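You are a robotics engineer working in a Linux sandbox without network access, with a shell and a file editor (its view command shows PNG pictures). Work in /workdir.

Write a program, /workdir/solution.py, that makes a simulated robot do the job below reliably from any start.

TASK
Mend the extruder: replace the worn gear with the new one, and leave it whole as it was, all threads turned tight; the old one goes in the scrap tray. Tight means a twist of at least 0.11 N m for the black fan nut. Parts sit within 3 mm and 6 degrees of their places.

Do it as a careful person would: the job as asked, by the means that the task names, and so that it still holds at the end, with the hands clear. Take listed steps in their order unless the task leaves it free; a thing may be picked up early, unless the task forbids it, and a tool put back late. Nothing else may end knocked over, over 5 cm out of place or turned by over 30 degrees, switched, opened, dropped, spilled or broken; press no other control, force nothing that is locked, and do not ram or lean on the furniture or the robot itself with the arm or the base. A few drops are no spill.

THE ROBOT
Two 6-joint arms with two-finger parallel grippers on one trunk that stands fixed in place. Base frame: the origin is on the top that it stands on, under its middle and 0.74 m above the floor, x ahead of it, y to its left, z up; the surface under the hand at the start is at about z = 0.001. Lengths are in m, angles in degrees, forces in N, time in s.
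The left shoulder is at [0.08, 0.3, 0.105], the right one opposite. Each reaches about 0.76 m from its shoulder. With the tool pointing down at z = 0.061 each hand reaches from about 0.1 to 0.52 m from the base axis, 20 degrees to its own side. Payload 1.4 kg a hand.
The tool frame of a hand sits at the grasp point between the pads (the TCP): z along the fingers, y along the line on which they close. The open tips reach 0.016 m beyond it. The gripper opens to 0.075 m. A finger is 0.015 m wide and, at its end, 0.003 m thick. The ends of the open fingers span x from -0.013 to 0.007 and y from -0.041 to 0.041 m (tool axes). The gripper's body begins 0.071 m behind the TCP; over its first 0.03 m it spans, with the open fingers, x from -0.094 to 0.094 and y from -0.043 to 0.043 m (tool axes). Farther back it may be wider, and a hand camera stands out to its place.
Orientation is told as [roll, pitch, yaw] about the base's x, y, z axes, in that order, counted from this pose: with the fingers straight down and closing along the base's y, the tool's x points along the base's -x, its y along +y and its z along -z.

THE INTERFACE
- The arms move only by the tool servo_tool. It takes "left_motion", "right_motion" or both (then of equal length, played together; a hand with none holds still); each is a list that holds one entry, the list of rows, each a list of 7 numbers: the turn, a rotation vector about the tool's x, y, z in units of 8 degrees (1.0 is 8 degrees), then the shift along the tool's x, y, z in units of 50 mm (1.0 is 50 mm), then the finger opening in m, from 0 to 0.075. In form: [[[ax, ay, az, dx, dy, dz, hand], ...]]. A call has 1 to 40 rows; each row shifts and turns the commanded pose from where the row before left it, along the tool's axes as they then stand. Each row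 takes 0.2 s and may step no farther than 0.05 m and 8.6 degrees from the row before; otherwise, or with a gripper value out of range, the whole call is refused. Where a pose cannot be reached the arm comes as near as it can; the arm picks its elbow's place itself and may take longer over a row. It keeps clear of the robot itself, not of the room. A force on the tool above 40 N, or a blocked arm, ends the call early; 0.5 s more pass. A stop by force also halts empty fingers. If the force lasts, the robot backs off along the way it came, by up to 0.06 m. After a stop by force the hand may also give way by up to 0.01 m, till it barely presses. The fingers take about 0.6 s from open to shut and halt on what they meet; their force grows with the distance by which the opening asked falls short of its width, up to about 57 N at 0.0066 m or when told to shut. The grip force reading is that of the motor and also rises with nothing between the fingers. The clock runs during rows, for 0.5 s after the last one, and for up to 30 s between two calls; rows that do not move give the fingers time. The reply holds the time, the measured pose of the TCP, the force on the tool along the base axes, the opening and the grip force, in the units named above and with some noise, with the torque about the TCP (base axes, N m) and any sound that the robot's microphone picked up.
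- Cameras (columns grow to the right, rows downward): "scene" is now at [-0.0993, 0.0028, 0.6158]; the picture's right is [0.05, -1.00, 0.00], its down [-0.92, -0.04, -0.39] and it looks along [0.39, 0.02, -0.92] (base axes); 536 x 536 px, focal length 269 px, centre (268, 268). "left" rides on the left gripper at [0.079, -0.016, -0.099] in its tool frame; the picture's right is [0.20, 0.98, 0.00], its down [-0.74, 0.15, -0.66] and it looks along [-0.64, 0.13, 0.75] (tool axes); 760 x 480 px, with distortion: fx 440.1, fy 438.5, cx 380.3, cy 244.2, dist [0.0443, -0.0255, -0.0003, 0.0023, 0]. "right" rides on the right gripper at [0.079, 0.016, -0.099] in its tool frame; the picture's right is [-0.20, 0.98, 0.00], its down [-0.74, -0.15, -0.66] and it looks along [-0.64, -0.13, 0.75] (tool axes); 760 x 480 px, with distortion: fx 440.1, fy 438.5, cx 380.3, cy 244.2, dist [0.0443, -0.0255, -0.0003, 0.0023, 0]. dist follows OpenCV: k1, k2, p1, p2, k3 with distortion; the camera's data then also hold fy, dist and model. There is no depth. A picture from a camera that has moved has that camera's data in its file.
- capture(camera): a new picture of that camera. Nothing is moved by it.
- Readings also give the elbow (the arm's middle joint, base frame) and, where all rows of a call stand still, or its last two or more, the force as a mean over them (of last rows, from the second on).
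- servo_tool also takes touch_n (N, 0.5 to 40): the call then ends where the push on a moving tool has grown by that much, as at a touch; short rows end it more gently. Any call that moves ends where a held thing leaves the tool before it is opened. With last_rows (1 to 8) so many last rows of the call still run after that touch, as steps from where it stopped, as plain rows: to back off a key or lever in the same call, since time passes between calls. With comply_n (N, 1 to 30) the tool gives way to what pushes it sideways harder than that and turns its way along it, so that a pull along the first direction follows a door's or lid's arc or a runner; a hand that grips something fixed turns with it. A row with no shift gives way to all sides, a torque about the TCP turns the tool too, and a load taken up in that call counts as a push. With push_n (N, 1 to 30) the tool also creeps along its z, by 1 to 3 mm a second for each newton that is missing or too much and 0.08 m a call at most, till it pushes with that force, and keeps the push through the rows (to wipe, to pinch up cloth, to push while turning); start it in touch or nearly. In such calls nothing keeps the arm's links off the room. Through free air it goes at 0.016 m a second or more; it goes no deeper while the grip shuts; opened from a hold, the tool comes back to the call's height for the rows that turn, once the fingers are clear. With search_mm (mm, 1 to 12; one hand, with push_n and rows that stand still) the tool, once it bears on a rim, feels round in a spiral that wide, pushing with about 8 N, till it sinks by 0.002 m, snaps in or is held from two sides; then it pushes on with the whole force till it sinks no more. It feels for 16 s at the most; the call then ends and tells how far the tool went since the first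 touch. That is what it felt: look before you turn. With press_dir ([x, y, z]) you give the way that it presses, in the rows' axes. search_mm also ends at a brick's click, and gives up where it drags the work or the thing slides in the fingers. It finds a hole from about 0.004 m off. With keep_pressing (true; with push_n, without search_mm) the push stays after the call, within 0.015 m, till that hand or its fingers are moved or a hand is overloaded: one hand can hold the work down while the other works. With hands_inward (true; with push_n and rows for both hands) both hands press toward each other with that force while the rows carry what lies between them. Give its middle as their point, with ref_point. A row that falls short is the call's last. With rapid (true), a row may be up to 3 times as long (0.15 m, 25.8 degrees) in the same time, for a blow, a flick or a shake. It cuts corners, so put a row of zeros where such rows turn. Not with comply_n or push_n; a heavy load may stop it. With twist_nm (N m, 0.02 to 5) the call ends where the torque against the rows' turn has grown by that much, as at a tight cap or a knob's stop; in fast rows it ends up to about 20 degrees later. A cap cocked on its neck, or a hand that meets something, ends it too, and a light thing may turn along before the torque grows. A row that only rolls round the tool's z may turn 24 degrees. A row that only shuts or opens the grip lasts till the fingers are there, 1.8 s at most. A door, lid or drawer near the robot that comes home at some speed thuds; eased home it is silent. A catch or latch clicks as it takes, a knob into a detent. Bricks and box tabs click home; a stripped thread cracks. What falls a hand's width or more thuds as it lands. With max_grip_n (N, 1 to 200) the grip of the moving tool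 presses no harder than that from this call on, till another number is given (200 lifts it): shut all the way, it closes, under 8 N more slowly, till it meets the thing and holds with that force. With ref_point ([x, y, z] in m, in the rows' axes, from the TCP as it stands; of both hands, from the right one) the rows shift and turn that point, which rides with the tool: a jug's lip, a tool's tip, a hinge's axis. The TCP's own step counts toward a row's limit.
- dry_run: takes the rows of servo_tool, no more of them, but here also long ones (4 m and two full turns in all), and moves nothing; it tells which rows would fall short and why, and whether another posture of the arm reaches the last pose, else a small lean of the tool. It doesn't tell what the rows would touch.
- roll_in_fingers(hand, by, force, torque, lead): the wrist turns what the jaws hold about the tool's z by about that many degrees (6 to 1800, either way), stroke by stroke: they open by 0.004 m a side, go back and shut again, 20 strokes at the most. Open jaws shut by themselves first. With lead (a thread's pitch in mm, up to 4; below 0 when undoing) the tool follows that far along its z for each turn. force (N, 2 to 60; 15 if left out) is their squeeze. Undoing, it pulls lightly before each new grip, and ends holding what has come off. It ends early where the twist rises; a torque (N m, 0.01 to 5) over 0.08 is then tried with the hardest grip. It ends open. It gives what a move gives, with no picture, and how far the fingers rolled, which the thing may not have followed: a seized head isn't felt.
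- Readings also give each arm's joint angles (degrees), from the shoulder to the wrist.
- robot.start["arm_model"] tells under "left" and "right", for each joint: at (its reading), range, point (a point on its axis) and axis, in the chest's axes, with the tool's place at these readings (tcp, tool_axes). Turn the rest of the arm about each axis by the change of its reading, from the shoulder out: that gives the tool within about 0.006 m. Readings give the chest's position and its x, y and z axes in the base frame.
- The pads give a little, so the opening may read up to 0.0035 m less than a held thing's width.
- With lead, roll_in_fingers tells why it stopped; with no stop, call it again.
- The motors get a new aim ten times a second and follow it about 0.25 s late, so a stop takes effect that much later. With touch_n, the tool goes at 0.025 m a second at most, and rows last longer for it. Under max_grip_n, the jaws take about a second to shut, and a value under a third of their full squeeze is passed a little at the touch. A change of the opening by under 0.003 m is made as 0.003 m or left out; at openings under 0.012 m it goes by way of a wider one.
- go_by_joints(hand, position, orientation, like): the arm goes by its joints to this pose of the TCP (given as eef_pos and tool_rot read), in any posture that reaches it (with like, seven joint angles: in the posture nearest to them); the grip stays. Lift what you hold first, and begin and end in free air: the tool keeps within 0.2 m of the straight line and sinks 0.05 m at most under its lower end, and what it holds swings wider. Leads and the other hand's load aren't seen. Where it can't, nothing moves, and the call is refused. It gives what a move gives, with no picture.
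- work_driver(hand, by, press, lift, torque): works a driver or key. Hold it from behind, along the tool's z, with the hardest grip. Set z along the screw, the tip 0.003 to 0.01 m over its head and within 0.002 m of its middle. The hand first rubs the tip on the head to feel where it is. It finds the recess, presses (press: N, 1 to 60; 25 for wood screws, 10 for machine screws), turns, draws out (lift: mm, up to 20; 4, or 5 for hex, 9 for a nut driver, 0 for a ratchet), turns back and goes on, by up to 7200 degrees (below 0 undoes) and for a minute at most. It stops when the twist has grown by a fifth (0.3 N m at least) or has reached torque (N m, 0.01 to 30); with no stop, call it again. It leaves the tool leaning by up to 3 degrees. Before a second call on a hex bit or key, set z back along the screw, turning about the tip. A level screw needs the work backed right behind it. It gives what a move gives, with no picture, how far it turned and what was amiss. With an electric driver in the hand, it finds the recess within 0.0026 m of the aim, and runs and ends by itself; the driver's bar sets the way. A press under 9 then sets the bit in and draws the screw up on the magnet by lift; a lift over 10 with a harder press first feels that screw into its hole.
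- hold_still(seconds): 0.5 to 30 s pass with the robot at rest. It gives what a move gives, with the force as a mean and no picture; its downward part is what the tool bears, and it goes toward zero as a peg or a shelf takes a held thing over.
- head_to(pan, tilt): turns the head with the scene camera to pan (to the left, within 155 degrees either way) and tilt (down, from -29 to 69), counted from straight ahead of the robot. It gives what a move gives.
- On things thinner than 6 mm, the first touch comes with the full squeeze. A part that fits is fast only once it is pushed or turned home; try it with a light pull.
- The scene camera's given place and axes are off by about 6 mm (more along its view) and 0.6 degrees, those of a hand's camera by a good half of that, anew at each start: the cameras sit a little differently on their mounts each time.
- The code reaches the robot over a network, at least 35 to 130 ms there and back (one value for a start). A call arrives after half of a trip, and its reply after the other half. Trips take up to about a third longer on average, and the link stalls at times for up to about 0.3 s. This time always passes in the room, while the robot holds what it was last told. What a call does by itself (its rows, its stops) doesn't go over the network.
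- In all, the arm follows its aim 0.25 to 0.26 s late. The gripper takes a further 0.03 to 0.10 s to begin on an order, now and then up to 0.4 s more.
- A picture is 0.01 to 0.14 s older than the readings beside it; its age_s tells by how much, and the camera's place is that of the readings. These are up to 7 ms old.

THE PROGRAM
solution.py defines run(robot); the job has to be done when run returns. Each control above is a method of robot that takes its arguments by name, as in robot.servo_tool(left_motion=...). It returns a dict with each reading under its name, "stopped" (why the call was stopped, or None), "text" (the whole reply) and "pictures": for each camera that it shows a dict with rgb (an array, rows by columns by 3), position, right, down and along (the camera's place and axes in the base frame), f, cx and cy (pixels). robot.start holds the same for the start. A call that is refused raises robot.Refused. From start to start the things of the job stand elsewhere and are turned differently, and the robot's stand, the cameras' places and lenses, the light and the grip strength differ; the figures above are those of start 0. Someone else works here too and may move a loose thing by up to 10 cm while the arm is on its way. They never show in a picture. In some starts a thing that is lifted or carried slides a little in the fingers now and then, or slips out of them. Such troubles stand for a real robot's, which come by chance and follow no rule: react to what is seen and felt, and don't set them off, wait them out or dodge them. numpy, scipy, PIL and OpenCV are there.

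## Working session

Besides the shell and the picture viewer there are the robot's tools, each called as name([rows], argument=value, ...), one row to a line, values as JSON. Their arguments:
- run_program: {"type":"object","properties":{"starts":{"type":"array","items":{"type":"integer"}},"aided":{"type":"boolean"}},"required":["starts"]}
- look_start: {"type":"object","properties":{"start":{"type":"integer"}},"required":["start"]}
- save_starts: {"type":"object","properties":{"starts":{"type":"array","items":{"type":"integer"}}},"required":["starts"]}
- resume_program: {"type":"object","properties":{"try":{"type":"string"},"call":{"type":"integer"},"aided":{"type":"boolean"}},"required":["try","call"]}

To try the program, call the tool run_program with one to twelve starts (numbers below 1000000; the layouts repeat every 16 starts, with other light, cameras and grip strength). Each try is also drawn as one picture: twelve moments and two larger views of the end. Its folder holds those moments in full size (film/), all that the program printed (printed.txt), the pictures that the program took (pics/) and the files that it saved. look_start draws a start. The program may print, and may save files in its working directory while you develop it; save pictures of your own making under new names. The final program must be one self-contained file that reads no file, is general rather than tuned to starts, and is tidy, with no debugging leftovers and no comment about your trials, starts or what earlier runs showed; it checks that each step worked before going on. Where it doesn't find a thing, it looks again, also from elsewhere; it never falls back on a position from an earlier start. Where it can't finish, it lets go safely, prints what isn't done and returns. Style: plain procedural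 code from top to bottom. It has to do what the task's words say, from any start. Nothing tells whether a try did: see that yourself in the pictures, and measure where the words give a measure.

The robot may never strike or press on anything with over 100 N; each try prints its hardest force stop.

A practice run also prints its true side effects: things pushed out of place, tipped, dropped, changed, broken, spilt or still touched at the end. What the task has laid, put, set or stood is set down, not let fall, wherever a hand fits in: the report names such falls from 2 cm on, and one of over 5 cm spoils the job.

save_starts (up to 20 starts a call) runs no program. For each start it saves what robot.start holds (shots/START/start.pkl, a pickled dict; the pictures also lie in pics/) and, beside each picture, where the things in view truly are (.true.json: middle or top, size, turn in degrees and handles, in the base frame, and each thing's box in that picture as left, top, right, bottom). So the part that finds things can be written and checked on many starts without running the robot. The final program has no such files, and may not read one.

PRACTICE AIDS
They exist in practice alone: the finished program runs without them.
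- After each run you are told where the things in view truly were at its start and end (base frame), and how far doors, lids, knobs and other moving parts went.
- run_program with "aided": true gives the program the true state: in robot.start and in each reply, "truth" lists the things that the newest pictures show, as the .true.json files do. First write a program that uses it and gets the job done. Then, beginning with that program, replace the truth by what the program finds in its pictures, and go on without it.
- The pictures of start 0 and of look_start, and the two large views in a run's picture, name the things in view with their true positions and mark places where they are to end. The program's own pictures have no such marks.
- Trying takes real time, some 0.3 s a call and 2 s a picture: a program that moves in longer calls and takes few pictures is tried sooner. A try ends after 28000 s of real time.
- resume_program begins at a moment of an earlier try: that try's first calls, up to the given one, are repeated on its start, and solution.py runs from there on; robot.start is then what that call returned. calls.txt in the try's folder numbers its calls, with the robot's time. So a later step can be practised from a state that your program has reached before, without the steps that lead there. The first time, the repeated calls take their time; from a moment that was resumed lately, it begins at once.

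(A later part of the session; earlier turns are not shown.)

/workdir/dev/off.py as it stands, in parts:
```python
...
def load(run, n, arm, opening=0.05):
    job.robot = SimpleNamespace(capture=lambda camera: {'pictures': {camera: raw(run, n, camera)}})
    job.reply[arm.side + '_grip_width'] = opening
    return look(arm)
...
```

run_program(starts=[128,129,130,131,132,133,134,135,136,137,138,139])

```text
start 128: the program ran to its end; ended at 1488 s after 819 calls; force stops 0; side effects: none; picture: runs/019_start128/film.png
truly, at the start (base frame, m): new gear middle [0.196, -0.163, 0.009], turned 155.0 degrees; heat sink middle [0.255, 0.018, 0.091], turned -90.0 degrees; cooling fan middle [0.255, 0.018, 0.102], turned -90.0 degrees; fan guard middle [0.255, 0.018, 0.11], turned -90.0 degrees; black fan nut middle [0.271, 0.001, 0.119], turned -90.0 degrees; black fan nut middle [0.239, 0.034, 0.119], turned -90.0 degrees; scrap tray top [0.345, 0.084, 0.006], turned -65.0 degrees; stepper driver middle [0.38, -0.287, 0.014], turned -90.0 degrees; stepper driver middle [0.38, -0.342, 0.014], turned -90.0 degrees; stepper driver middle [0.32, -0.287, 0.014], turned -90.0 degrees; stepper driver middle [0.32, -0.342, 0.014], turned -90.0 degrees; plug-in relay middle [0.255, -0.288, 0.017], turned -90.0 degrees; plug-in relay middle [0.255, -0.343, 0.017], turned -90.0 degrees; scrap tray middle [0.345, 0.084, 0.013], turned -65.0 degrees; leaflet middle [0.569, -0.502, 0.133], turned -90.0 degrees; leaflet middle [0.566, -0.017, 0.133], turned -90.0 degrees
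truly, at the end (base frame, m): extruder cover middle [0.255, 0.018, 0.082], turned -90.0 degrees; heat sink middle [0.255, 0.018, 0.091], turned -90.0 degrees; cooling fan middle [0.255, 0.017, 0.102], turned -90.0 degrees; fan guard middle [0.254, 0.018, 0.11], turned -90.0 degrees; black fan nut middle [0.271, 0.001, 0.119], turned -34.0 degrees; black fan nut middle [0.239, 0.033, 0.119], turned -101.0 degrees; worn gear middle [0.351, 0.082, 0.013], turned -68.0 degrees; scrap tray top [0.345, 0.084, 0.006], turned -65.0 degrees; folded teal t-shirt middle [0.165, 0.559, 0.031], turned -89.0 degrees; folded teal t-shirt middle [0.168, 0.563, 0.01], turned -91.0 degrees; terminal block middle [0.285, -0.677, 0.018], turned -90.0 degrees; menu knob middle [0.17, -0.592, 0.01], turned -90.0 degrees; yellow fuse middle [0.23, -0.678, 0.017], turned -90.0 degrees; terminal block middle [0.337, -0.677, 0.018], turned -90.0 degrees; red fuse middle [0.185, -0.678, 0.017], turned -90.0 degrees; terminal block middle [0.389, -0.677, 0.018], turned -90.0 degrees
the bearing is not where it was; trying again
The extruder is mended.

start 129: the program ran to its end; ended at 1441 s after 825 calls; force stops 0; side effects: none; picture: runs/019_start129/film.png
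truly, at the start (base frame, m): new gear middle [0.177, 0.092, 0.008], turned 1.0 degrees; extruder cover middle [0.305, 0.067, 0.082], turned -90.0 degrees; heat sink middle [0.305, 0.068, 0.091], turned -90.0 degrees; cooling fan middle [0.305, 0.068, 0.102], turned -90.0 degrees; fan guard middle [0.305, 0.068, 0.11], turned -90.0 degrees; black fan nut middle [0.321, 0.051, 0.119], turned -90.0 degrees; black fan nut middle [0.289, 0.084, 0.119], turned -90.0 degrees; scrap tray top [0.206, -0.101, 0.006], turned -64.0 degrees; stepper driver middle [0.37, -0.292, 0.014], turned -90.0 degrees; stepper driver middle [0.43, -0.292, 0.014], turned -90.0 degrees; stepper driver middle [0.37, -0.237, 0.014], turned -90.0 degrees; stepper driver middle [0.43, -0.237, 0.014], turned -90.0 degrees; plug-in relay middle [0.305, -0.293, 0.017], turned -90.0 degrees; plug-in relay middle [0.305, -0.238, 0.017], turned -90.0 degrees; processor module middle [0.22, -0.377, 0.009], turned -90.0 degrees; leaflet middle [0.619, -0.452, 0.133], turned -90.0 degrees
truly, at the end (base frame, m): extruder cover middle [0.305, 0.067, 0.082], turned -90.0 degrees; heat sink middle [0.305, 0.067, 0.091], turned -89.0 degrees; cooling fan middle [0.305, 0.067, 0.102], turned -90.0 degrees; fan guard middle [0.305, 0.067, 0.11], turned -90.0 degrees; black fan nut middle [0.321, 0.051, 0.119], turned -37.0 degrees; black fan nut middle [0.289, 0.084, 0.119], turned -32.0 degrees; worn gear middle [0.207, -0.104, 0.013], turned -101.0 degrees; scrap tray top [0.206, -0.101, 0.006], turned -64.0 degrees; folded teal t-shirt middle [0.215, 0.609, 0.031], turned -89.0 degrees; yellow fuse middle [0.28, -0.628, 0.017], turned -90.0 degrees; folded teal t-shirt middle [0.218, 0.613, 0.01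], turned -91.0 degrees; red fuse middle [0.235, -0.628, 0.017], turned -90.0 degrees; terminal block middle [0.335, -0.627, 0.018], turned -90.0 degrees; display module middle [0.22, -0.467, 0.01], turned -90.0 degrees; terminal block middle [0.387, -0.627, 0.018], turned -90.0 degrees; terminal block middle [0.439, -0.627, 0.018], turned -90.0 degrees
The extruder is mended.

start 130: the program ran to its end; ended at 1596 s after 880 calls; force stops 0; side effects: none; picture: runs/019_start130/film.png
truly, at the start (base frame, m): extruder cover middle [0.305, 0.067, 0.082], turned -90.0 degrees; heat sink middle [0.305, 0.068, 0.091], turned -90.0 degrees; cooling fan middle [0.305, 0.068, 0.102], turned -90.0 degrees; fan guard middle [0.305, 0.068, 0.11], turned -90.0 degrees; black fan nut middle [0.321, 0.051, 0.119], turned -90.0 degrees; black fan nut middle [0.289, 0.084, 0.119], turned -90.0 degrees; scrap tray top [0.27, -0.112, 0.006], turned 112.0 degrees; stepper driver middle [0.37, -0.292, 0.014], turned -90.0 degrees; stepper driver middle [0.43, -0.292, 0.014], turned -90.0 degrees; stepper driver middle [0.37, -0.237, 0.014], turned -90.0 degrees; stepper driver middle [0.43, -0.237, 0.014], turned -90.0 degrees; plug-in relay middle [0.305, -0.293, 0.017], turned -90.0 degrees; plug-in relay middle [0.305, -0.238, 0.017], turned -90.0 degrees; processor module middle [0.22, -0.377, 0.009], turned -90.0 degrees; scrap tray middle [0.27, -0.112, 0.013], turned 112.0 degrees; leaflet middle [0.619, -0.452, 0.133], turned -90.0 degrees
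truly, at the end (base frame, m): extruder cover middle [0.305, 0.068, 0.082], turned -90.0 degrees; heat sink middle [0.305, 0.068, 0.091], turned -90.0 degrees; cooling fan middle [0.305, 0.068, 0.102], turned -90.0 degrees; fan guard middle [0.305, 0.068, 0.11], turned -90.0 degrees; black fan nut middle [0.321, 0.051, 0.119], turned -22.0 degrees; black fan nut middle [0.289, 0.083, 0.119], turned -47.0 degrees; worn gear middle [0.276, -0.12, 0.013], turned 14.0 degrees; scrap tray top [0.27, -0.112, 0.006], turned 112.0 degrees; folded teal t-shirt middle [0.215, 0.609, 0.031], turned -89.0 degrees; yellow fuse middle [0.28, -0.628, 0.017], turned -90.0 degrees; red fuse middle [0.235, -0.628, 0.017], turned -90.0 degrees; terminal block middle [0.335, -0.627, 0.018], turned -90.0 degrees; folded teal t-shirt middle [0.218, 0.613, 0.01], turned -91.0 degrees; display module middle [0.22, -0.467, 0.01], turned -90.0 degrees; terminal block middle [0.387, -0.627, 0.018], turned -90.0 degrees; terminal block middle [0.439, -0.627, 0.018], turned -90.0 degrees
The extruder is mended.

start 131: the program ran to its end; ended at 1519 s after 849 calls; force stops 0; side effects: none; picture: runs/019_start131/film.png
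truly, at the start (base frame, m): cooling fan middle [0.305, 0.018, 0.102], turned -90.0 degrees; fan guard middle [0.305, 0.018, 0.11], turned -90.0 degrees; scrap tray top [0.282, -0.174, 0.006], turned 96.0 degrees; stepper driver middle [0.37, -0.287, 0.014], turned -90.0 degrees; stepper driver middle [0.43, -0.287, 0.014], turned -90.0 degrees; stepper driver middle [0.37, -0.342, 0.014], turned -90.0 degrees; stepper driver middle [0.43, -0.342, 0.014], turned -90.0 degrees; plug-in relay middle [0.305, -0.288, 0.017], turned -90.0 degrees; plug-in relay middle [0.305, -0.343, 0.017], turned -90.0 degrees; scrap tray middle [0.282, -0.174, 0.013], turned 96.0 degrees; leaflet middle [0.619, -0.502, 0.133], turned -90.0 degrees; display module middle [0.22, -0.517, 0.01], turned -90.0 degrees; leaflet middle [0.593, 0.038, 0.133], turned -91.0 degrees; folded teal t-shirt middle [0.215, 0.559, 0.031], turned -89.0 degrees; folded teal t-shirt middle [0.218, 0.563, 0.01], turned -91.0 degrees; menu knob middle [0.22, -0.592, 0.01], turned -90.0 degrees
truly, at the end (base frame, m): extruder cover middle [0.305, 0.018, 0.082], turned -90.0 degrees; heat sink middle [0.304, 0.017, 0.091], turned -90.0 degrees; cooling fan middle [0.305, 0.017, 0.102], turned -90.0 degrees; fan guard middle [0.305, 0.018, 0.11], turned -90.0 degrees; black fan nut middle [0.321, 0.001, 0.119], turned -24.0 degrees; black fan nut middle [0.289, 0.033, 0.119], turned -23.0 degrees; worn gear middle [0.288, -0.162, 0.013], turned -85.0 degrees; scrap tray top [0.282, -0.174, 0.006], turned 96.0 degrees; folded teal t-shirt middle [0.215, 0.559, 0.031], turned -89.0 degrees; folded teal t-shirt middle [0.218, 0.563, 0.01], turned -91.0 degrees; menu knob middle [0.22, -0.592, 0.01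], turned -90.0 degrees; display module middle [0.22, -0.517, 0.01], turned -90.0 degrees; yellow fuse middle [0.28, -0.678, 0.017], turned -90.0 degrees; red fuse middle [0.235, -0.678, 0.017], turned -90.0 degrees; terminal block middle [0.335, -0.677, 0.018], turned -90.0 degrees; processor module middle [0.22, -0.427, 0.009], turned -90.0 degrees
the new gear is not where it was; trying again
The extruder is mended.

start 132: the program ran to its end; ended at 1548 s after 846 calls; force stops 0; side effects: none; picture: runs/019_start132/film.png
truly, at the start (base frame, m): new gear middle [0.239, -0.055, 0.009], turned -92.0 degrees; extruder cover middle [0.305, -0.033, 0.082], turned -90.0 degrees; heat sink middle [0.305, -0.032, 0.091], turned -90.0 degrees; cooling fan middle [0.305, -0.032, 0.102], turned -90.0 degrees; fan guard middle [0.305, -0.032, 0.11], turned -90.0 degrees; black fan nut middle [0.321, -0.049, 0.119], turned -90.0 degrees; black fan nut middle [0.289, -0.016, 0.119], turned -90.0 degrees; scrap tray top [0.349, -0.234, 0.006], turned 90.0 degrees; stepper driver middle [0.37, -0.337, 0.014], turned -90.0 degrees; stepper driver middle [0.43, -0.337, 0.014], turned -90.0 degrees; scrap tray middle [0.349, -0.234, 0.013], turned 90.0 degrees; plug-in relay middle [0.305, -0.338, 0.017], turned -90.0 degrees; stepper driver middle [0.37, -0.392, 0.014], turned -90.0 degrees; stepper driver middle [0.43, -0.392, 0.014], turned -90.0 degrees; plug-in relay middle [0.305, -0.393, 0.017], turned -90.0 degrees; processor module middle [0.22, -0.477, 0.009], turned -90.0 degrees
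truly, at the end (base frame, m): extruder cover middle [0.305, -0.032, 0.082], turned -90.0 degrees; heat sink middle [0.306, -0.033, 0.091], turned -90.0 degrees; cooling fan middle [0.306, -0.032, 0.102], turned -90.0 degrees; fan guard middle [0.306, -0.032, 0.11], turned -90.0 degrees; black fan nut middle [0.321, -0.049, 0.119], turned -30.0 degrees; black fan nut middle [0.289, -0.016, 0.119], turned -60.0 degrees; worn gear middle [0.352, -0.236, 0.013], turned -20.0 degrees; scrap tray top [0.349, -0.234, 0.006], turned 90.0 degrees; folded teal t-shirt middle [0.215, 0.509, 0.031], turned -89.0 degrees; folded teal t-shirt middle [0.218, 0.513, 0.01], turned -91.0 degrees; display module middle [0.22, -0.567, 0.01], turned -90.0 degrees; menu knob middle [0.22, -0.642, 0.01], turned -90.0 degrees; processor module middle [0.22, -0.477, 0.009], turned -90.0 degrees; yellow fuse middle [0.28, -0.728, 0.017], turned -90.0 degrees; red fuse middle [0.235, -0.728, 0.017], turned -90.0 degrees; plug-in relay middle [0.305, -0.393, 0.017], turned -90.0 degrees
The extruder is mended.

start 133: the program ran to its end; ended at 1481 s after 826 calls; force stops 0; side effects: none; picture: runs/019_start133/film.png
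truly, at the start (base frame, m): new gear middle [0.2, -0.077, 0.009], turned -43.0 degrees; extruder cover middle [0.255, 0.017, 0.082], turned -90.0 degrees; heat sink middle [0.255, 0.018, 0.091], turned -90.0 degrees; cooling fan middle [0.255, 0.018, 0.102], turned -90.0 degrees; fan guard middle [0.255, 0.018, 0.11], turned -90.0 degrees; black fan nut middle [0.271, 0.001, 0.119], turned -90.0 degrees; black fan nut middle [0.239, 0.034, 0.119], turned -90.0 degrees; scrap tray top [0.318, -0.103, 0.006], turned 55.0 degrees; stepper driver middle [0.38, -0.287, 0.014], turned -90.0 degrees; stepper driver middle [0.38, -0.342, 0.014], turned -90.0 degrees; stepper driver middle [0.32, -0.287, 0.014], turned -90.0 degrees; stepper driver middle [0.32, -0.342, 0.014], turned -90.0 degrees; plug-in relay middle [0.255, -0.288, 0.017], turned -90.0 degrees; plug-in relay middle [0.255, -0.343, 0.017], turned -90.0 degrees; leaflet middle [0.549, 0.142, 0.133], turned -86.0 degrees; scrap tray middle [0.318, -0.103, 0.013], turned 55.0 degrees
truly, at the end (base frame, m): extruder cover middle [0.255, 0.017, 0.082], turned -90.0 degrees; heat sink middle [0.255, 0.018, 0.091], turned -90.0 degrees; cooling fan middle [0.255, 0.018, 0.102], turned -90.0 degrees; fan guard middle [0.255, 0.017, 0.11], turned -90.0 degrees; black fan nut middle [0.271, 0.001, 0.119], turned -79.0 degrees; black fan nut middle [0.239, 0.034, 0.119], turned -20.0 degrees; worn gear middle [0.34, -0.086, 0.013], turned 13.0 degrees; scrap tray top [0.318, -0.103, 0.006], turned 55.0 degrees; folded teal t-shirt middle [0.165, 0.559, 0.031], turned -89.0 degrees; folded teal t-shirt middle [0.168, 0.563, 0.01], turned -91.0 degrees; terminal block middle [0.285, -0.677, 0.018], turned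 -90.0 degrees; menu knob middle [0.17, -0.592, 0.01], turned -90.0 degrees; yellow fuse middle [0.23, -0.678, 0.017], turned -90.0 degrees; terminal block middle [0.337, -0.677, 0.018], turned -90.0 degrees; red fuse middle [0.185, -0.678, 0.017], turned -90.0 degrees; terminal block middle [0.389, -0.677, 0.018], turned -90.0 degrees
The extruder is mended.

start 134: the program ran to its end; ended at 1526 s after 878 calls; force stops 0; side effects: none; picture: runs/019_start134/film.png
truly, at the start (base frame, m): new gear middle [0.231, 0.109, 0.009], turned 110.0 degrees; extruder cover middle [0.305, 0.117, 0.082], turned -90.0 degrees; heat sink middle [0.305, 0.118, 0.091], turned -90.0 degrees; cooling fan middle [0.305, 0.118, 0.102], turned -90.0 degrees; fan guard middle [0.305, 0.118, 0.11], turned -90.0 degrees; black fan nut middle [0.321, 0.101, 0.119], turned -90.0 degrees; black fan nut middle [0.289, 0.134, 0.119], turned -90.0 degrees; scrap tray top [0.222, -0.064, 0.006], turned 54.0 degrees; stepper driver middle [0.37, -0.242, 0.014], turned -90.0 degrees; stepper driver middle [0.43, -0.242, 0.014], turned -90.0 degrees; plug-in relay middle [0.305, -0.243, 0.017], turned -90.0 degrees; stepper driver middle [0.37, -0.187, 0.014], turned -90.0 degrees; stepper driver middle [0.43, -0.187, 0.014], turned -90.0 degrees; plug-in relay middle [0.305, -0.188, 0.017], turned -90.0 degrees; processor module middle [0.22, -0.327, 0.009], turned -90.0 degrees; leaflet middle [0.619, -0.402, 0.133], turned -90.0 degrees
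truly, at the end (base frame, m): extruder cover middle [0.306, 0.118, 0.082], turned -90.0 degrees; heat sink middle [0.305, 0.118, 0.091], turned -90.0 degrees; cooling fan middle [0.305, 0.118, 0.102], turned -89.0 degrees; fan guard middle [0.306, 0.118, 0.11], turned -90.0 degrees; black fan nut middle [0.321, 0.101, 0.119], turned -31.0 degrees; black fan nut middle [0.289, 0.133, 0.119], turned 89.0 degrees; worn gear middle [0.225, -0.069, 0.013], turned -109.0 degrees; scrap tray top [0.222, -0.064, 0.006], turned 54.0 degrees; yellow fuse middle [0.28, -0.578, 0.017], turned -90.0 degrees; red fuse middle [0.235, -0.578, 0.017], turned -90.0 degrees; terminal block middle [0.335, -0.577, 0.018], turned -90.0 degrees; menu knob middle [0.22, -0.492, 0.01], turned -90.0 degrees; folded teal t-shirt middle [0.215, 0.659, 0.031], turned -89.0 degrees; terminal block middle [0.387, -0.577, 0.018], turned -90.0 degrees; folded teal t-shirt middle [0.218, 0.663, 0.01], turned -91.0 degrees; display module middle [0.22, -0.417, 0.01], turned -90.0 degrees
the fan slipped out of the fingers; trying again
The extruder is mended.

start 135: the program ran to its end; ended at 1456 s after 798 calls; force stops 0; side effects: none; picture: runs/019_start135/film.png
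truly, at the start (base frame, m): new gear middle [0.142, 0.067, 0.007], turned -25.0 degrees; extruder cover middle [0.305, 0.167, 0.082], turned -90.0 degrees; heat sink middle [0.305, 0.168, 0.091], turned -90.0 degrees; cooling fan middle [0.305, 0.168, 0.102], turned -90.0 degrees; fan guard middle [0.305, 0.168, 0.11], turned -90.0 degrees; black fan nut middle [0.289, 0.184, 0.119], turned -90.0 degrees; scrap tray top [0.211, -0.078, 0.006], turned 84.0 degrees; stepper driver middle [0.43, -0.192, 0.014], turned -90.0 degrees; plug-in relay middle [0.305, -0.193, 0.017], turned -90.0 degrees; stepper driver middle [0.43, -0.137, 0.014], turned -90.0 degrees; plug-in relay middle [0.305, -0.138, 0.017], turned -90.0 degrees; processor module middle [0.22, -0.277, 0.009], turned -90.0 degrees; leaflet middle [0.619, -0.352, 0.133], turned -90.0 degrees; display module middle [0.22, -0.367, 0.01], turned -90.0 degrees; leaflet middle [0.596, 0.176, 0.133], turned -92.0 degrees; terminal block middle [0.439, -0.527, 0.018], turned -90.0 degrees
truly, at the end (base frame, m): extruder cover middle [0.305, 0.167, 0.082], turned -90.0 degrees; heat sink middle [0.305, 0.168, 0.091], turned -90.0 degrees; cooling fan middle [0.305, 0.167, 0.102], turned -90.0 degrees; fan guard middle [0.305, 0.167, 0.11], turned -90.0 degrees; black fan nut middle [0.321, 0.151, 0.119], turned -39.0 degrees; black fan nut middle [0.289, 0.184, 0.119], turned -40.0 degrees; worn gear middle [0.214, -0.083, 0.013], turned -103.0 degrees; scrap tray top [0.211, -0.078, 0.006], turned 84.0 degrees; yellow fuse middle [0.28, -0.528, 0.017], turned -90.0 degrees; terminal block middle [0.335, -0.527, 0.018], turned -90.0 degrees; terminal block middle [0.387, -0.527, 0.018], turned -90.0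 degrees; menu knob middle [0.22, -0.442, 0.01], turned -90.0 degrees; folded teal t-shirt middle [0.215, 0.709, 0.031], turned -89.0 degrees; terminal block middle [0.439, -0.527, 0.018], turned -90.0 degrees; folded teal t-shirt middle [0.218, 0.713, 0.01], turned -91.0 degrees; display module middle [0.22, -0.367, 0.01], turned -90.0 degrees
The extruder is mended.

start 136: the program ran to its end; ended at 1478 s after 824 calls; force stops 0; side effects: none; picture: runs/019_start136/film.png
truly, at the start (base frame, m): new gear middle [0.17, 0.049, 0.009], turned -6.0 degrees; extruder cover middle [0.255, 0.067, 0.082], turned -90.0 degrees; heat sink middle [0.255, 0.068, 0.091], turned -90.0 degrees; cooling fan middle [0.255, 0.068, 0.102], turned -90.0 degrees; fan guard middle [0.255, 0.068, 0.11], turned -90.0 degrees; black fan nut middle [0.271, 0.051, 0.119], turned -90.0 degrees; black fan nut middle [0.239, 0.084, 0.119], turned -90.0 degrees; scrap tray top [0.236, -0.111, 0.006], turned 172.0 degrees; stepper driver middle [0.38, -0.292, 0.014], turned -90.0 degrees; stepper driver middle [0.38, -0.237, 0.014], turned -90.0 degrees; stepper driver middle [0.32, -0.292, 0.014], turned -90.0 degrees; stepper driver middle [0.32, -0.237, 0.014], turned -90.0 degrees; plug-in relay middle [0.255, -0.293, 0.017], turned -90.0 degrees; plug-in relay middle [0.255, -0.238, 0.017], turned -90.0 degrees; leaflet middle [0.569, -0.452, 0.133], turned -90.0 degrees; leaflet middle [0.551, 0.07, 0.133], turned -93.0 degrees
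truly, at the end (base frame, m): extruder cover middle [0.256, 0.067, 0.082], turned -90.0 degrees; heat sink middle [0.255, 0.067, 0.091], turned -90.0 degrees; cooling fan middle [0.255, 0.067, 0.102], turned -90.0 degrees; fan guard middle [0.256, 0.067, 0.11], turned -90.0 degrees; black fan nut middle [0.271, 0.052, 0.119], turned 54.0 degrees; black fan nut middle [0.239, 0.084, 0.119], turned -45.0 degrees; worn gear middle [0.241, -0.118, 0.013], turned 1.0 degrees; scrap tray top [0.236, -0.111, 0.006], turned 172.0 degrees; terminal block middle [0.285, -0.627, 0.018], turned -90.0 degrees; yellow fuse middle [0.23, -0.628, 0.017], turned -90.0 degrees; terminal block middle [0.337, -0.627, 0.018], turned -90.0 degrees; red fuse middle [0.185, -0.628, 0.017], turned -90.0 degrees; folded teal t-shirt middle [0.165, 0.609, 0.031], turned -89.0 degrees; terminal block middle [0.389, -0.627, 0.018], turned -90.0 degrees; folded teal t-shirt middle [0.168, 0.613, 0.01], turned -91.0 degrees; processor module middle [0.17, -0.377, 0.009], turned -90.0 degrees
The extruder is mended.

start 137: the program ran to its end; ended at 1468 s after 816 calls; force stops 0; side effects: none; picture: runs/019_start137/film.png
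truly, at the start (base frame, m): new gear middle [0.192, -0.142, 0.009], turned 132.0 degrees; heat sink middle [0.305, -0.032, 0.091], turned -90.0 degrees; cooling fan middle [0.305, -0.032, 0.102], turned -90.0 degrees; fan guard middle [0.305, -0.032, 0.11], turned -90.0 degrees; black fan nut middle [0.321, -0.049, 0.119], turned -90.0 degrees; black fan nut middle [0.289, -0.016, 0.119], turned -90.0 degrees; scrap tray top [0.293, -0.233, 0.006], turned 121.0 degrees; stepper driver middle [0.37, -0.337, 0.014], turned -90.0 degrees; stepper driver middle [0.43, -0.337, 0.014], turned -90.0 degrees; plug-in relay middle [0.305, -0.338, 0.017], turned -90.0 degrees; stepper driver middle [0.37, -0.392, 0.014], turned -90.0 degrees; stepper driver middle [0.43, -0.392, 0.014], turned -90.0 degrees; plug-in relay middle [0.305, -0.393, 0.017], turned -90.0 degrees; scrap tray middle [0.293, -0.233, 0.013], turned 121.0 degrees; leaflet middle [0.595, -0.082, 0.133], turned -90.0 degrees; folded teal t-shirt middle [0.215, 0.509, 0.031], turned -89.0 degrees
truly, at the end (base frame, m): heat sink middle [0.305, -0.033, 0.091], turned -90.0 degrees; cooling fan middle [0.306, -0.033, 0.102], turned -90.0 degrees; fan guard middle [0.305, -0.032, 0.11], turned -90.0 degrees; black fan nut middle [0.321, -0.049, 0.119], turned -34.0 degrees; black fan nut middle [0.289, -0.016, 0.119], turned -33.0 degrees; worn gear middle [0.292, -0.23, 0.013], turned -18.0 degrees; scrap tray top [0.293, -0.233, 0.006], turned 121.0 degrees; folded teal t-shirt middle [0.215, 0.509, 0.031], turned -89.0 degrees; folded teal t-shirt middle [0.218, 0.513, 0.01], turned -91.0 degrees; processor module middle [0.22, -0.477, 0.009], turned -90.0 degrees; menu knob middle [0.22, -0.642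, 0.01], turned -90.0 degrees; plug-in relay middle [0.305, -0.393, 0.017], turned -90.0 degrees; yellow fuse middle [0.28, -0.728, 0.017], turned -90.0 degrees; red fuse middle [0.235, -0.728, 0.017], turned -90.0 degrees; terminal block middle [0.335, -0.727, 0.018], turned -90.0 degrees; stepper driver middle [0.37, -0.392, 0.014], turned -90.0 degrees
The extruder is mended.

start 138: the program ran to its end; ended at 1568 s after 838 calls; force stops 0; side effects: none; picture: runs/019_start138/film.png
truly, at the start (base frame, m): new gear middle [0.155, 0.067, 0.007], turned 49.0 degrees; extruder cover middle [0.305, 0.067, 0.082], turned -90.0 degrees; heat sink middle [0.305, 0.068, 0.091], turned -90.0 degrees; cooling fan middle [0.305, 0.068, 0.102], turned -90.0 degrees; fan guard middle [0.305, 0.068, 0.11], turned -90.0 degrees; black fan nut middle [0.321, 0.051, 0.119], turned -90.0 degrees; black fan nut middle [0.289, 0.084, 0.119], turned -90.0 degrees; scrap tray top [0.259, -0.09, 0.006], turned -98.0 degrees; stepper driver middle [0.37, -0.292, 0.014], turned -90.0 degrees; stepper driver middle [0.43, -0.292, 0.014], turned -90.0 degrees; stepper driver middle [0.37, -0.237, 0.014], turned -90.0 degrees; stepper driver middle [0.43, -0.237, 0.014], turned -90.0 degrees; plug-in relay middle [0.305, -0.293, 0.017], turned -90.0 degrees; plug-in relay middle [0.305, -0.238, 0.017], turned -90.0 degrees; processor module middle [0.22, -0.377, 0.009], turned -90.0 degrees; leaflet middle [0.619, -0.452, 0.133], turned -90.0 degrees
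truly, at the end (base frame, m): extruder cover middle [0.305, 0.067, 0.082], turned -89.0 degrees; heat sink middle [0.305, 0.067, 0.091], turned -90.0 degrees; cooling fan middle [0.305, 0.067, 0.102], turned -90.0 degrees; fan guard middle [0.305, 0.067, 0.11], turned -90.0 degrees; black fan nut middle [0.321, 0.051, 0.119], turned 9.0 degrees; black fan nut middle [0.289, 0.084, 0.119], turned -26.0 degrees; worn gear middle [0.262, -0.095, 0.013], turned -61.0 degrees; scrap tray top [0.259, -0.09, 0.006], turned -98.0 degrees; folded teal t-shirt middle [0.215, 0.609, 0.031], turned -89.0 degrees; folded teal t-shirt middle [0.218, 0.613, 0.01], turned -91.0 degrees; yellow fuse middle [0.28, -0.628, 0.017], turned -90.0 degrees; red fuse middle [0.235, -0.628, 0.017], turned -90.0 degrees; terminal block middle [0.335, -0.627, 0.018], turned -90.0 degrees; display module middle [0.22, -0.467, 0.01], turned -90.0 degrees; terminal block middle [0.387, -0.627, 0.018], turned -90.0 degrees; terminal block middle [0.439, -0.627, 0.018], turned -90.0 degrees
The extruder is mended.

start 139: the program ran to its end; ended at 1503 s after 827 calls; force stops 0; side effects: none; picture: runs/019_start139/film.png
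truly, at the start (base frame, m): extruder cover middle [0.305, 0.067, 0.082], turned -90.0 degrees; heat sink middle [0.305, 0.068, 0.091], turned -90.0 degrees; cooling fan middle [0.305, 0.068, 0.102], turned -90.0 degrees; fan guard middle [0.305, 0.068, 0.11], turned -90.0 degrees; black fan nut middle [0.321, 0.051, 0.119], turned -90.0 degrees; black fan nut middle [0.289, 0.084, 0.119], turned -90.0 degrees; scrap tray top [0.355, -0.123, 0.006], turned 14.0 degrees; stepper driver middle [0.37, -0.292, 0.014], turned -90.0 degrees; stepper driver middle [0.43, -0.292, 0.014], turned -90.0 degrees; stepper driver middle [0.37, -0.237, 0.014], turned -90.0 degrees; stepper driver middle [0.43, -0.237, 0.014], turned -90.0 degrees; plug-in relay middle [0.305, -0.293, 0.017], turned -90.0 degrees; plug-in relay middle [0.305, -0.238, 0.017], turned -90.0 degrees; scrap tray middle [0.355, -0.123, 0.013], turned 14.0 degrees; processor module middle [0.22, -0.377, 0.009], turned -90.0 degrees; leaflet middle [0.619, -0.452, 0.133], turned -90.0 degrees
truly, at the end (base frame, m): extruder cover middle [0.305, 0.068, 0.082], turned -90.0 degrees; heat sink middle [0.304, 0.067, 0.091], turned -90.0 degrees; cooling fan middle [0.305, 0.067, 0.102], turned -90.0 degrees; fan guard middle [0.304, 0.068, 0.11], turned -90.0 degrees; black fan nut middle [0.321, 0.051, 0.119], turned -30.0 degrees; black fan nut middle [0.289, 0.083, 0.119], turned -63.0 degrees; worn gear middle [0.344, -0.137, 0.013], turned -87.0 degrees; scrap tray top [0.355, -0.123, 0.006], turned 14.0 degrees; folded teal t-shirt middle [0.215, 0.609, 0.031], turned -89.0 degrees; yellow fuse middle [0.28, -0.628, 0.017], turned -90.0 degrees; red fuse middle [0.235, -0.628, 0.017], turned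 -90.0 degrees; terminal block middle [0.335, -0.627, 0.018], turned -90.0 degrees; folded teal t-shirt middle [0.218, 0.613, 0.01], turned -91.0 degrees; display module middle [0.22, -0.467, 0.01], turned -90.0 degrees; terminal block middle [0.387, -0.627, 0.018], turned -90.0 degrees; terminal block middle [0.439, -0.627, 0.018], turned -90.0 degrees
The extruder is mended.
```

```bash
cd /workdir
ls runs/019_start134 runs/019_start134/film; ls runs/019_start134/pics | wc -l; tail -5 runs/019_start134/calls.txt | cut -c1-400; cat runs/019_start134/printed.txt; df -h /workdir | tail -1
```

```text
runs/019_start134:
calls.txt
film
film.png
pics
printed.txt
solution.py

runs/019_start134/film:
00_0s.png
01_46s.png
02_92s.png
03_153s.png
04_240s.png
05_380s.png
06_525s.png
07_662s.png
08_817s.png
09_1008s.png
10_1244s.png
11_1526s.png
202
874 1517.0 s servo_tool
875 1517.1 s capture
876 1518.5 s servo_tool
877 1519.6 s servo_tool
878 1525.7 s servo_tool
the fan slipped out of the fingers; trying again
The extruder is mended.
/dev/vda        252G   11G   71G  13% /
```

View /workdir/runs/019_start134/film.png

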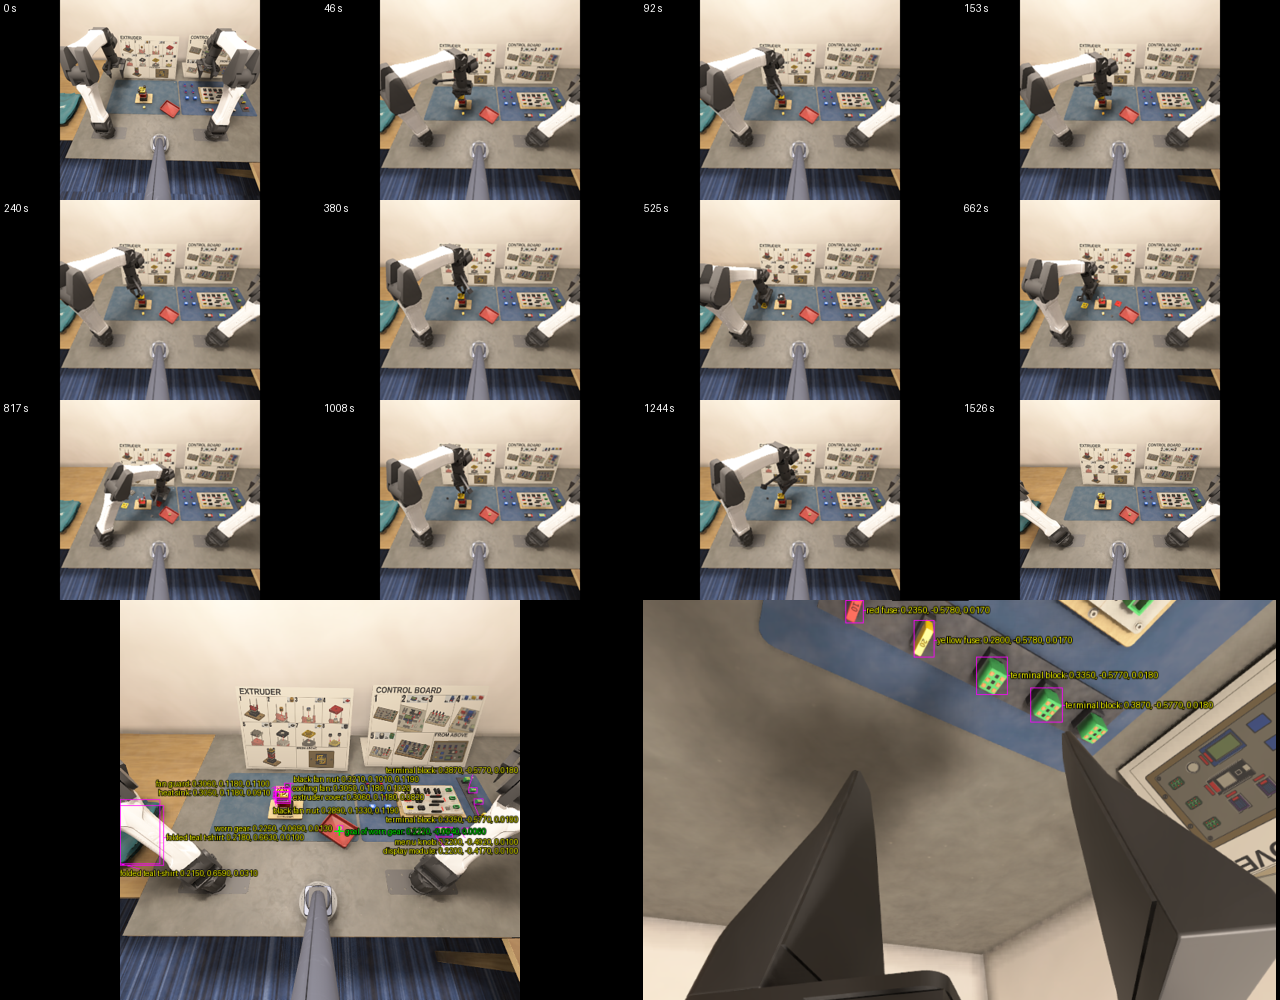

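```bash
cd /workdir; ls runs/019_start134/pics | head -8; cat runs/019_start134/pics/$(ls runs/019_start134/pics | grep json | sed -n 40p) | head -c 600; echo; cat dev/mont.py; cat dev/off.py | head -50
```

```text
000_left.json
000_left.png
000_right.json
000_right.png
000_scene.json
000_scene.png
005_scene.json
005_scene.png
{"position": [0.241, 0.1681, 0.2199], "right": [0.6277, 0.7782, -0.0151], "down": [0.582, -0.4564, 0.673], "along": [0.5169, -0.4313, -0.7395], "f": 440.1, "cx": 380.3, "cy": 244.2, "fy": 438.5, "dist": [0.0443, -0.0255, -0.0003, 0.0023, 0], "model": "radial", "age_s": 0.03}
import sys
from PIL import Image, ImageDraw
def mont(files, out, cols=2, scale=1.0, crop=None):
    ims=[Image.open(f).convert('RGB') for f in files]
    if crop: ims=[i.crop(crop) for i in ims]
    w=max(i.width for i in ims); h=max(i.height for i in ims)
    w=int(w*scale); h=int(h*scale)
    rows=(len(ims)+cols-1)//cols
    W=Image.new('RGB',(w*cols,h*rows))
    for k,(i,f) in enumerate(zip(ims,files)):
        i=i.resize((int(i.width*scale),int(i.height*scale)),Image.LANCZOS)
        ImageDraw.Draw(i).text((3,3),f.split('/')[-1],fill=(0,255,0))
        W.paste(i,(w*(k%cols),h*(k//cols)))
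    W.save(out)
if __name__=='__main__':
    import argparse
    a=argparse.ArgumentParser(); a.add_argument('files',nargs='+'); a.add_argument('-o',default='/workdir/pics/m.png'); a.add_argument('-c',type=int,default=2); a.add_argument('-s',type=float,default=1.0); a.add_argument('--crop',default=None)
    a=a.parse_args()
    mont(a.files,a.o,a.c,a.s,tuple(map(int,a.crop.split(','))) if a.crop else None)
# offline helpers: from off import *
import sys, json, pickle, glob, os
for _k in range(1, 8):
    if os.path.exists(f'/workdir/dev/p{_k}.py'): exec(compile(open(f'/workdir/dev/p{_k}.py').read(), f'p{_k}.py', 'exec'))
exec(open('/workdir/dev/dbg.py').read())
def state_of(run, call):
    vars(job).update(pickle.load(open(f'/workdir/runs/{run}/state_{call}.pkl', 'rb'))); return job.arm
def pic(run, call):
    calls = [int(l.split()[0]) for l in open(f'/workdir/runs/{run}/calls.txt') if 'capture' in l]
    files = sorted((f for f in glob.glob(f'/workdir/runs/{run}/pics/*.png') if not os.path.basename(f).startswith('000_')), key=lambda f: int(os.path.basename(f).split('_')[0]))
    return files[calls.index(call)]
def raw(run, n, cam='left'):
    f = pic(run, n)[:-4]
    p = json.load(open(f + '.json')); p['rgb'] = cv2.imread(f + '.png')[:, :, ::-1].copy(); return p
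def load(run, n, arm, opening=0.05):
    job.robot = SimpleNamespace(capture=lambda camera: {'pictures': {camera: raw(run, n, camera)}})
    job.reply[arm.side + '_grip_width'] = opening
    return look(arm)
def sheet(ims, cols, name='m'):
    while len(ims) % cols: ims.append(ims[0] * 0)
    cv2.imwrite(f'/workdir/pics/{name}.png', np.vstack([np.hstack(ims[i:i + cols]) for i in range(0, len(ims), cols)])[:, :, ::-1])
def zoom(view, edges, half=70, z=3):
    im = overlay(view, edges, z); c = (pixels(view, edges[:, :3].mean(0)) * z).astype(int); h = half * z
    im = cv2.copyMakeBorder(im, h, h, h, h, cv2.BORDER_CONSTANT); c = np.clip(c, 0, (im.shape[1] - 2 * h, im.shape[0] - 2 * h))
    return im[c[1]:c[1] + 2 * h, c[0]:c[0] + 2 * h].copy()
_SN = {}
def snap(run, call):
    """restore the light state saved at a capture and return (arm, view)"""
    if run not in _SN:
        f = open(f'/workdir/runs/{run}/snaps.pkl', 'rb'); d = {}
        try:
            while True: k, v = pickle.load(f); d[k] = v
        except EOFError: pass
        _SN[run] = d
    import copy
    s = copy.deepcopy(_SN[run][call]); job.extruder, job.tray, job.letdowns = s['extruder'], s['tray'], s['letdowns']
    job.parts = make_parts(); job.reply = {'time_s': 0}
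    for p, (a, b, c) in zip(job.parts, s['parts']): p.place, p.pose, p.tight = a, b, c
    arm = job.arm = SimpleNamespace(**s['arm'], sightings=s['sightings'], held=next((p for p in job.parts if p.name == s['held']), None))
    return arm, load(run, call, arm, s['width'])
def named(n): return next(p for p in job.parts if p.name == n)
```

```bash
cd /workdir/dev; cat > inside.py <<'EOF'
import sys, glob, json, os, cv2, numpy as np
E={0:(.255,.018),5:(.255,.018),8:(.255,.068),3:(.305,.018),12:(.305,.018),4:(.305,-.032),9:(.305,-.032),6:(.305,.118),15:(.305,.118),7:(.305,.168)}
rows=[]
for run in sorted(glob.glob(f'/workdir/runs/{sys.argv[1]}_start*')):
    s=int(run.split('start')[1]); e=np.r_[E.get(s%16,(.305,.068)),.072]
    fs=sorted((f for f in glob.glob(run+'/pics/*.png') if 'scene' not in f and '/000_' not in f), key=lambda f:int(os.path.basename(f).split('_')[0]))
    near=[]
    for f in fs:
        p=json.load(open(f[:-4]+'.json')); d=e-p['position']; z=d@p['along']
        if z<.05 or z>.25: continue
        u,v=int(p['cx']+p['f']*d@p['right']/z) if 0 else int(p['cx']+p['f']*(d@p['right'])/z), int(p['cy']+p['f']*(d@p['down'])/z)
        if not(100<u<660 and 80<v<380): continue
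        im=cv2.imread(f)[v-80:v+80,u-80:u+80]
        c=im[40:120,40:120].astype(int); blue=((c[...,0]>c[...,2]+50)&(c[...,0]>c[...,1]+25)).sum()
        near.append((f,im,blue))
    half=len(near)//2
    idx=[i for i,n in enumerate(near) if n[2]>120]
    last=idx[-1] if idx else half
    ims=[near[i][1].copy() for i in range(last-5,last+2)]
    cv2.putText(ims[0],str(s),(2,14),0,.5,(0,255,0),1)
    rows.append(np.hstack(ims))
for k in (0,1): cv2.imwrite(f'/workdir/pics/inside{k}.png',np.vstack(rows[6*k:6*k+6]))
EOF
python3 inside.py 019; grep -c capture ../runs/019_start134/calls.txt
```

```text
98
```

View /workdir/pics/inside0.png

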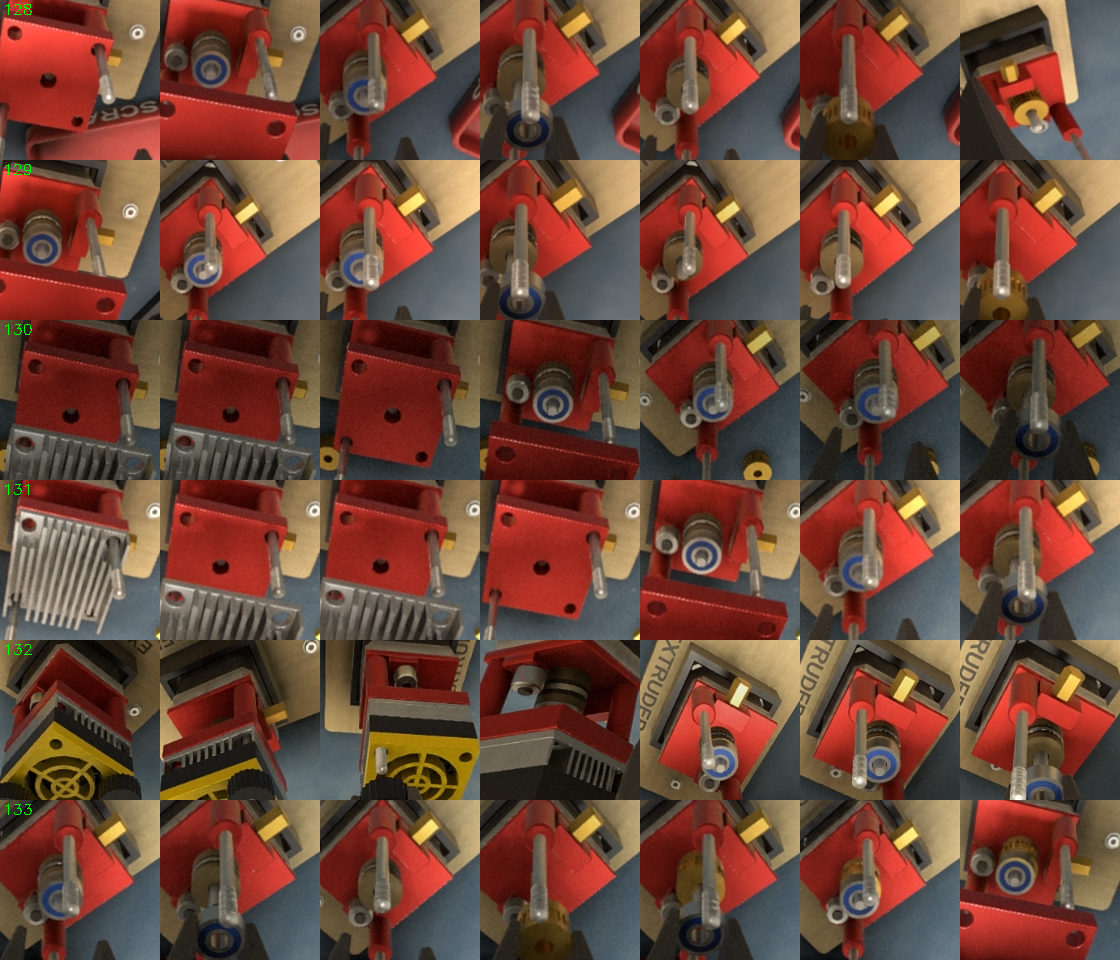

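View /workdir/pics/inside1.png

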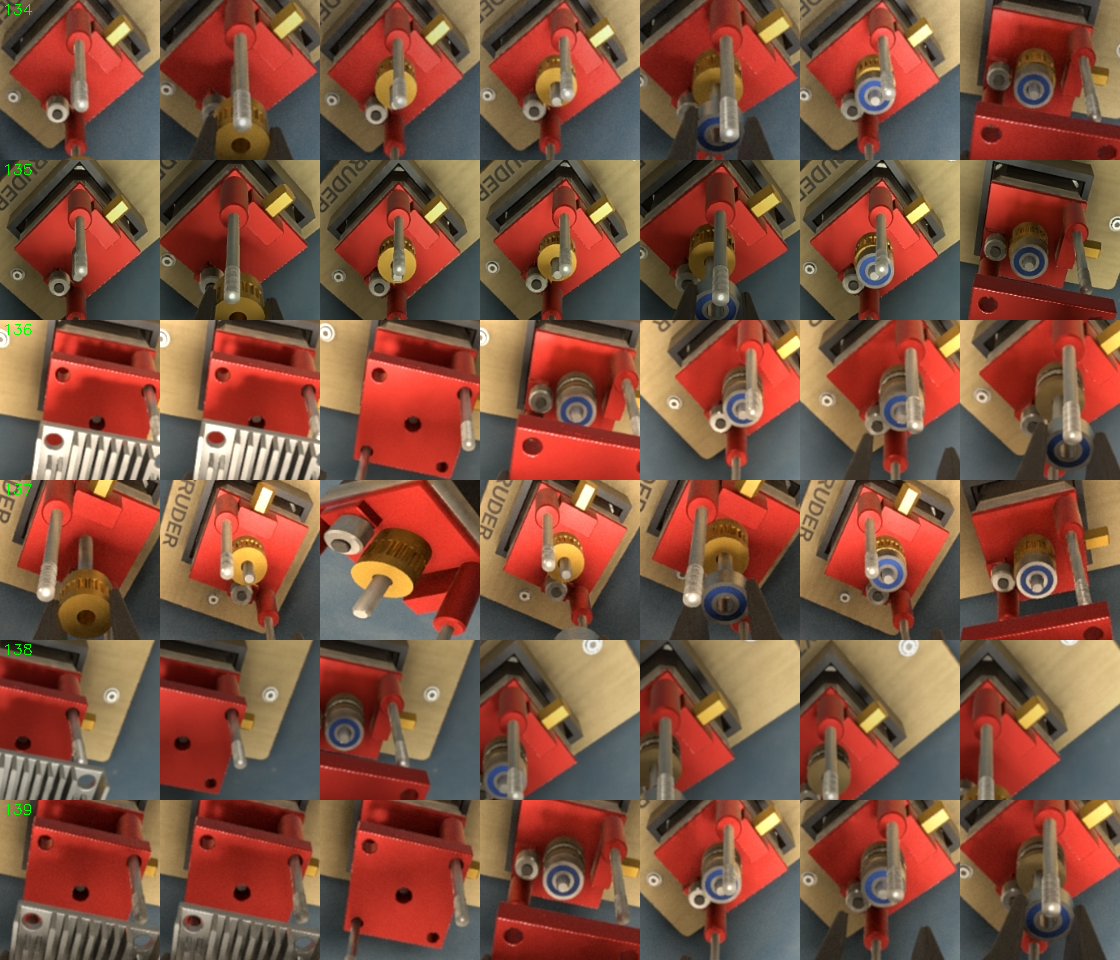

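```bash
cd /workdir/dev; cat > inside.py <<'EOF'
import sys, glob, json, os, cv2, numpy as np
E={0:(.255,.018),5:(.255,.018),8:(.255,.068),3:(.305,.018),12:(.305,.018),4:(.305,-.032),9:(.305,-.032),6:(.305,.118),15:(.305,.118),7:(.305,.168)}
rows=[]
for run in sorted(glob.glob(f'/workdir/runs/{sys.argv[1]}_start*')):
    s=int(run.split('start')[1]); e=np.r_[E.get(s%16,(.305,.068)),.072]
    fs=sorted((f for f in glob.glob(run+'/pics/*.png') if 'scene' not in f and '/000_' not in f), key=lambda f:int(os.path.basename(f).split('_')[0]))
    near=[]
    for f in fs:
        p=json.load(open(f[:-4]+'.json')); d=e-p['position']; z=d@p['along']
        if z<.05 or z>.25: continue
        u,v=int(p['cx']+p['f']*(d@p['right'])/z), int(p['cy']+p['f']*(d@p['down'])/z)
        if not(100<u<660 and 80<v<380): continue
        im=cv2.imread(f)[v-80:v+80,u-80:u+80]
        c=im.astype(float)+3; blue=((c[...,0]>2.3*c[...,2])&(c[...,0]>1.5*c[...,1])&(c[...,0]>55)).sum()
        near.append((f,im,blue))
    idx=[i for i,n in enumerate(near) if n[2]>25 and i>len(near)*.45]
    last=idx[-1] if idx else len(near)*6//10
    ims=[near[min(i,len(near)-1)][1].copy() for i in range(last-2,last+2)]
    cv2.putText(ims[0],str(s),(2,14),0,.5,(0,255,0),1)
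    rows.append(np.hstack(ims))
if len(rows)%2: rows.append(rows[0]*0)
cv2.imwrite(f'/workdir/pics/inside0.png',np.vstack([np.hstack(rows[k:k+2]) for k in range(0,len(rows),2)]))
EOF
python3 inside.py 019
```

```text
(no output)
```

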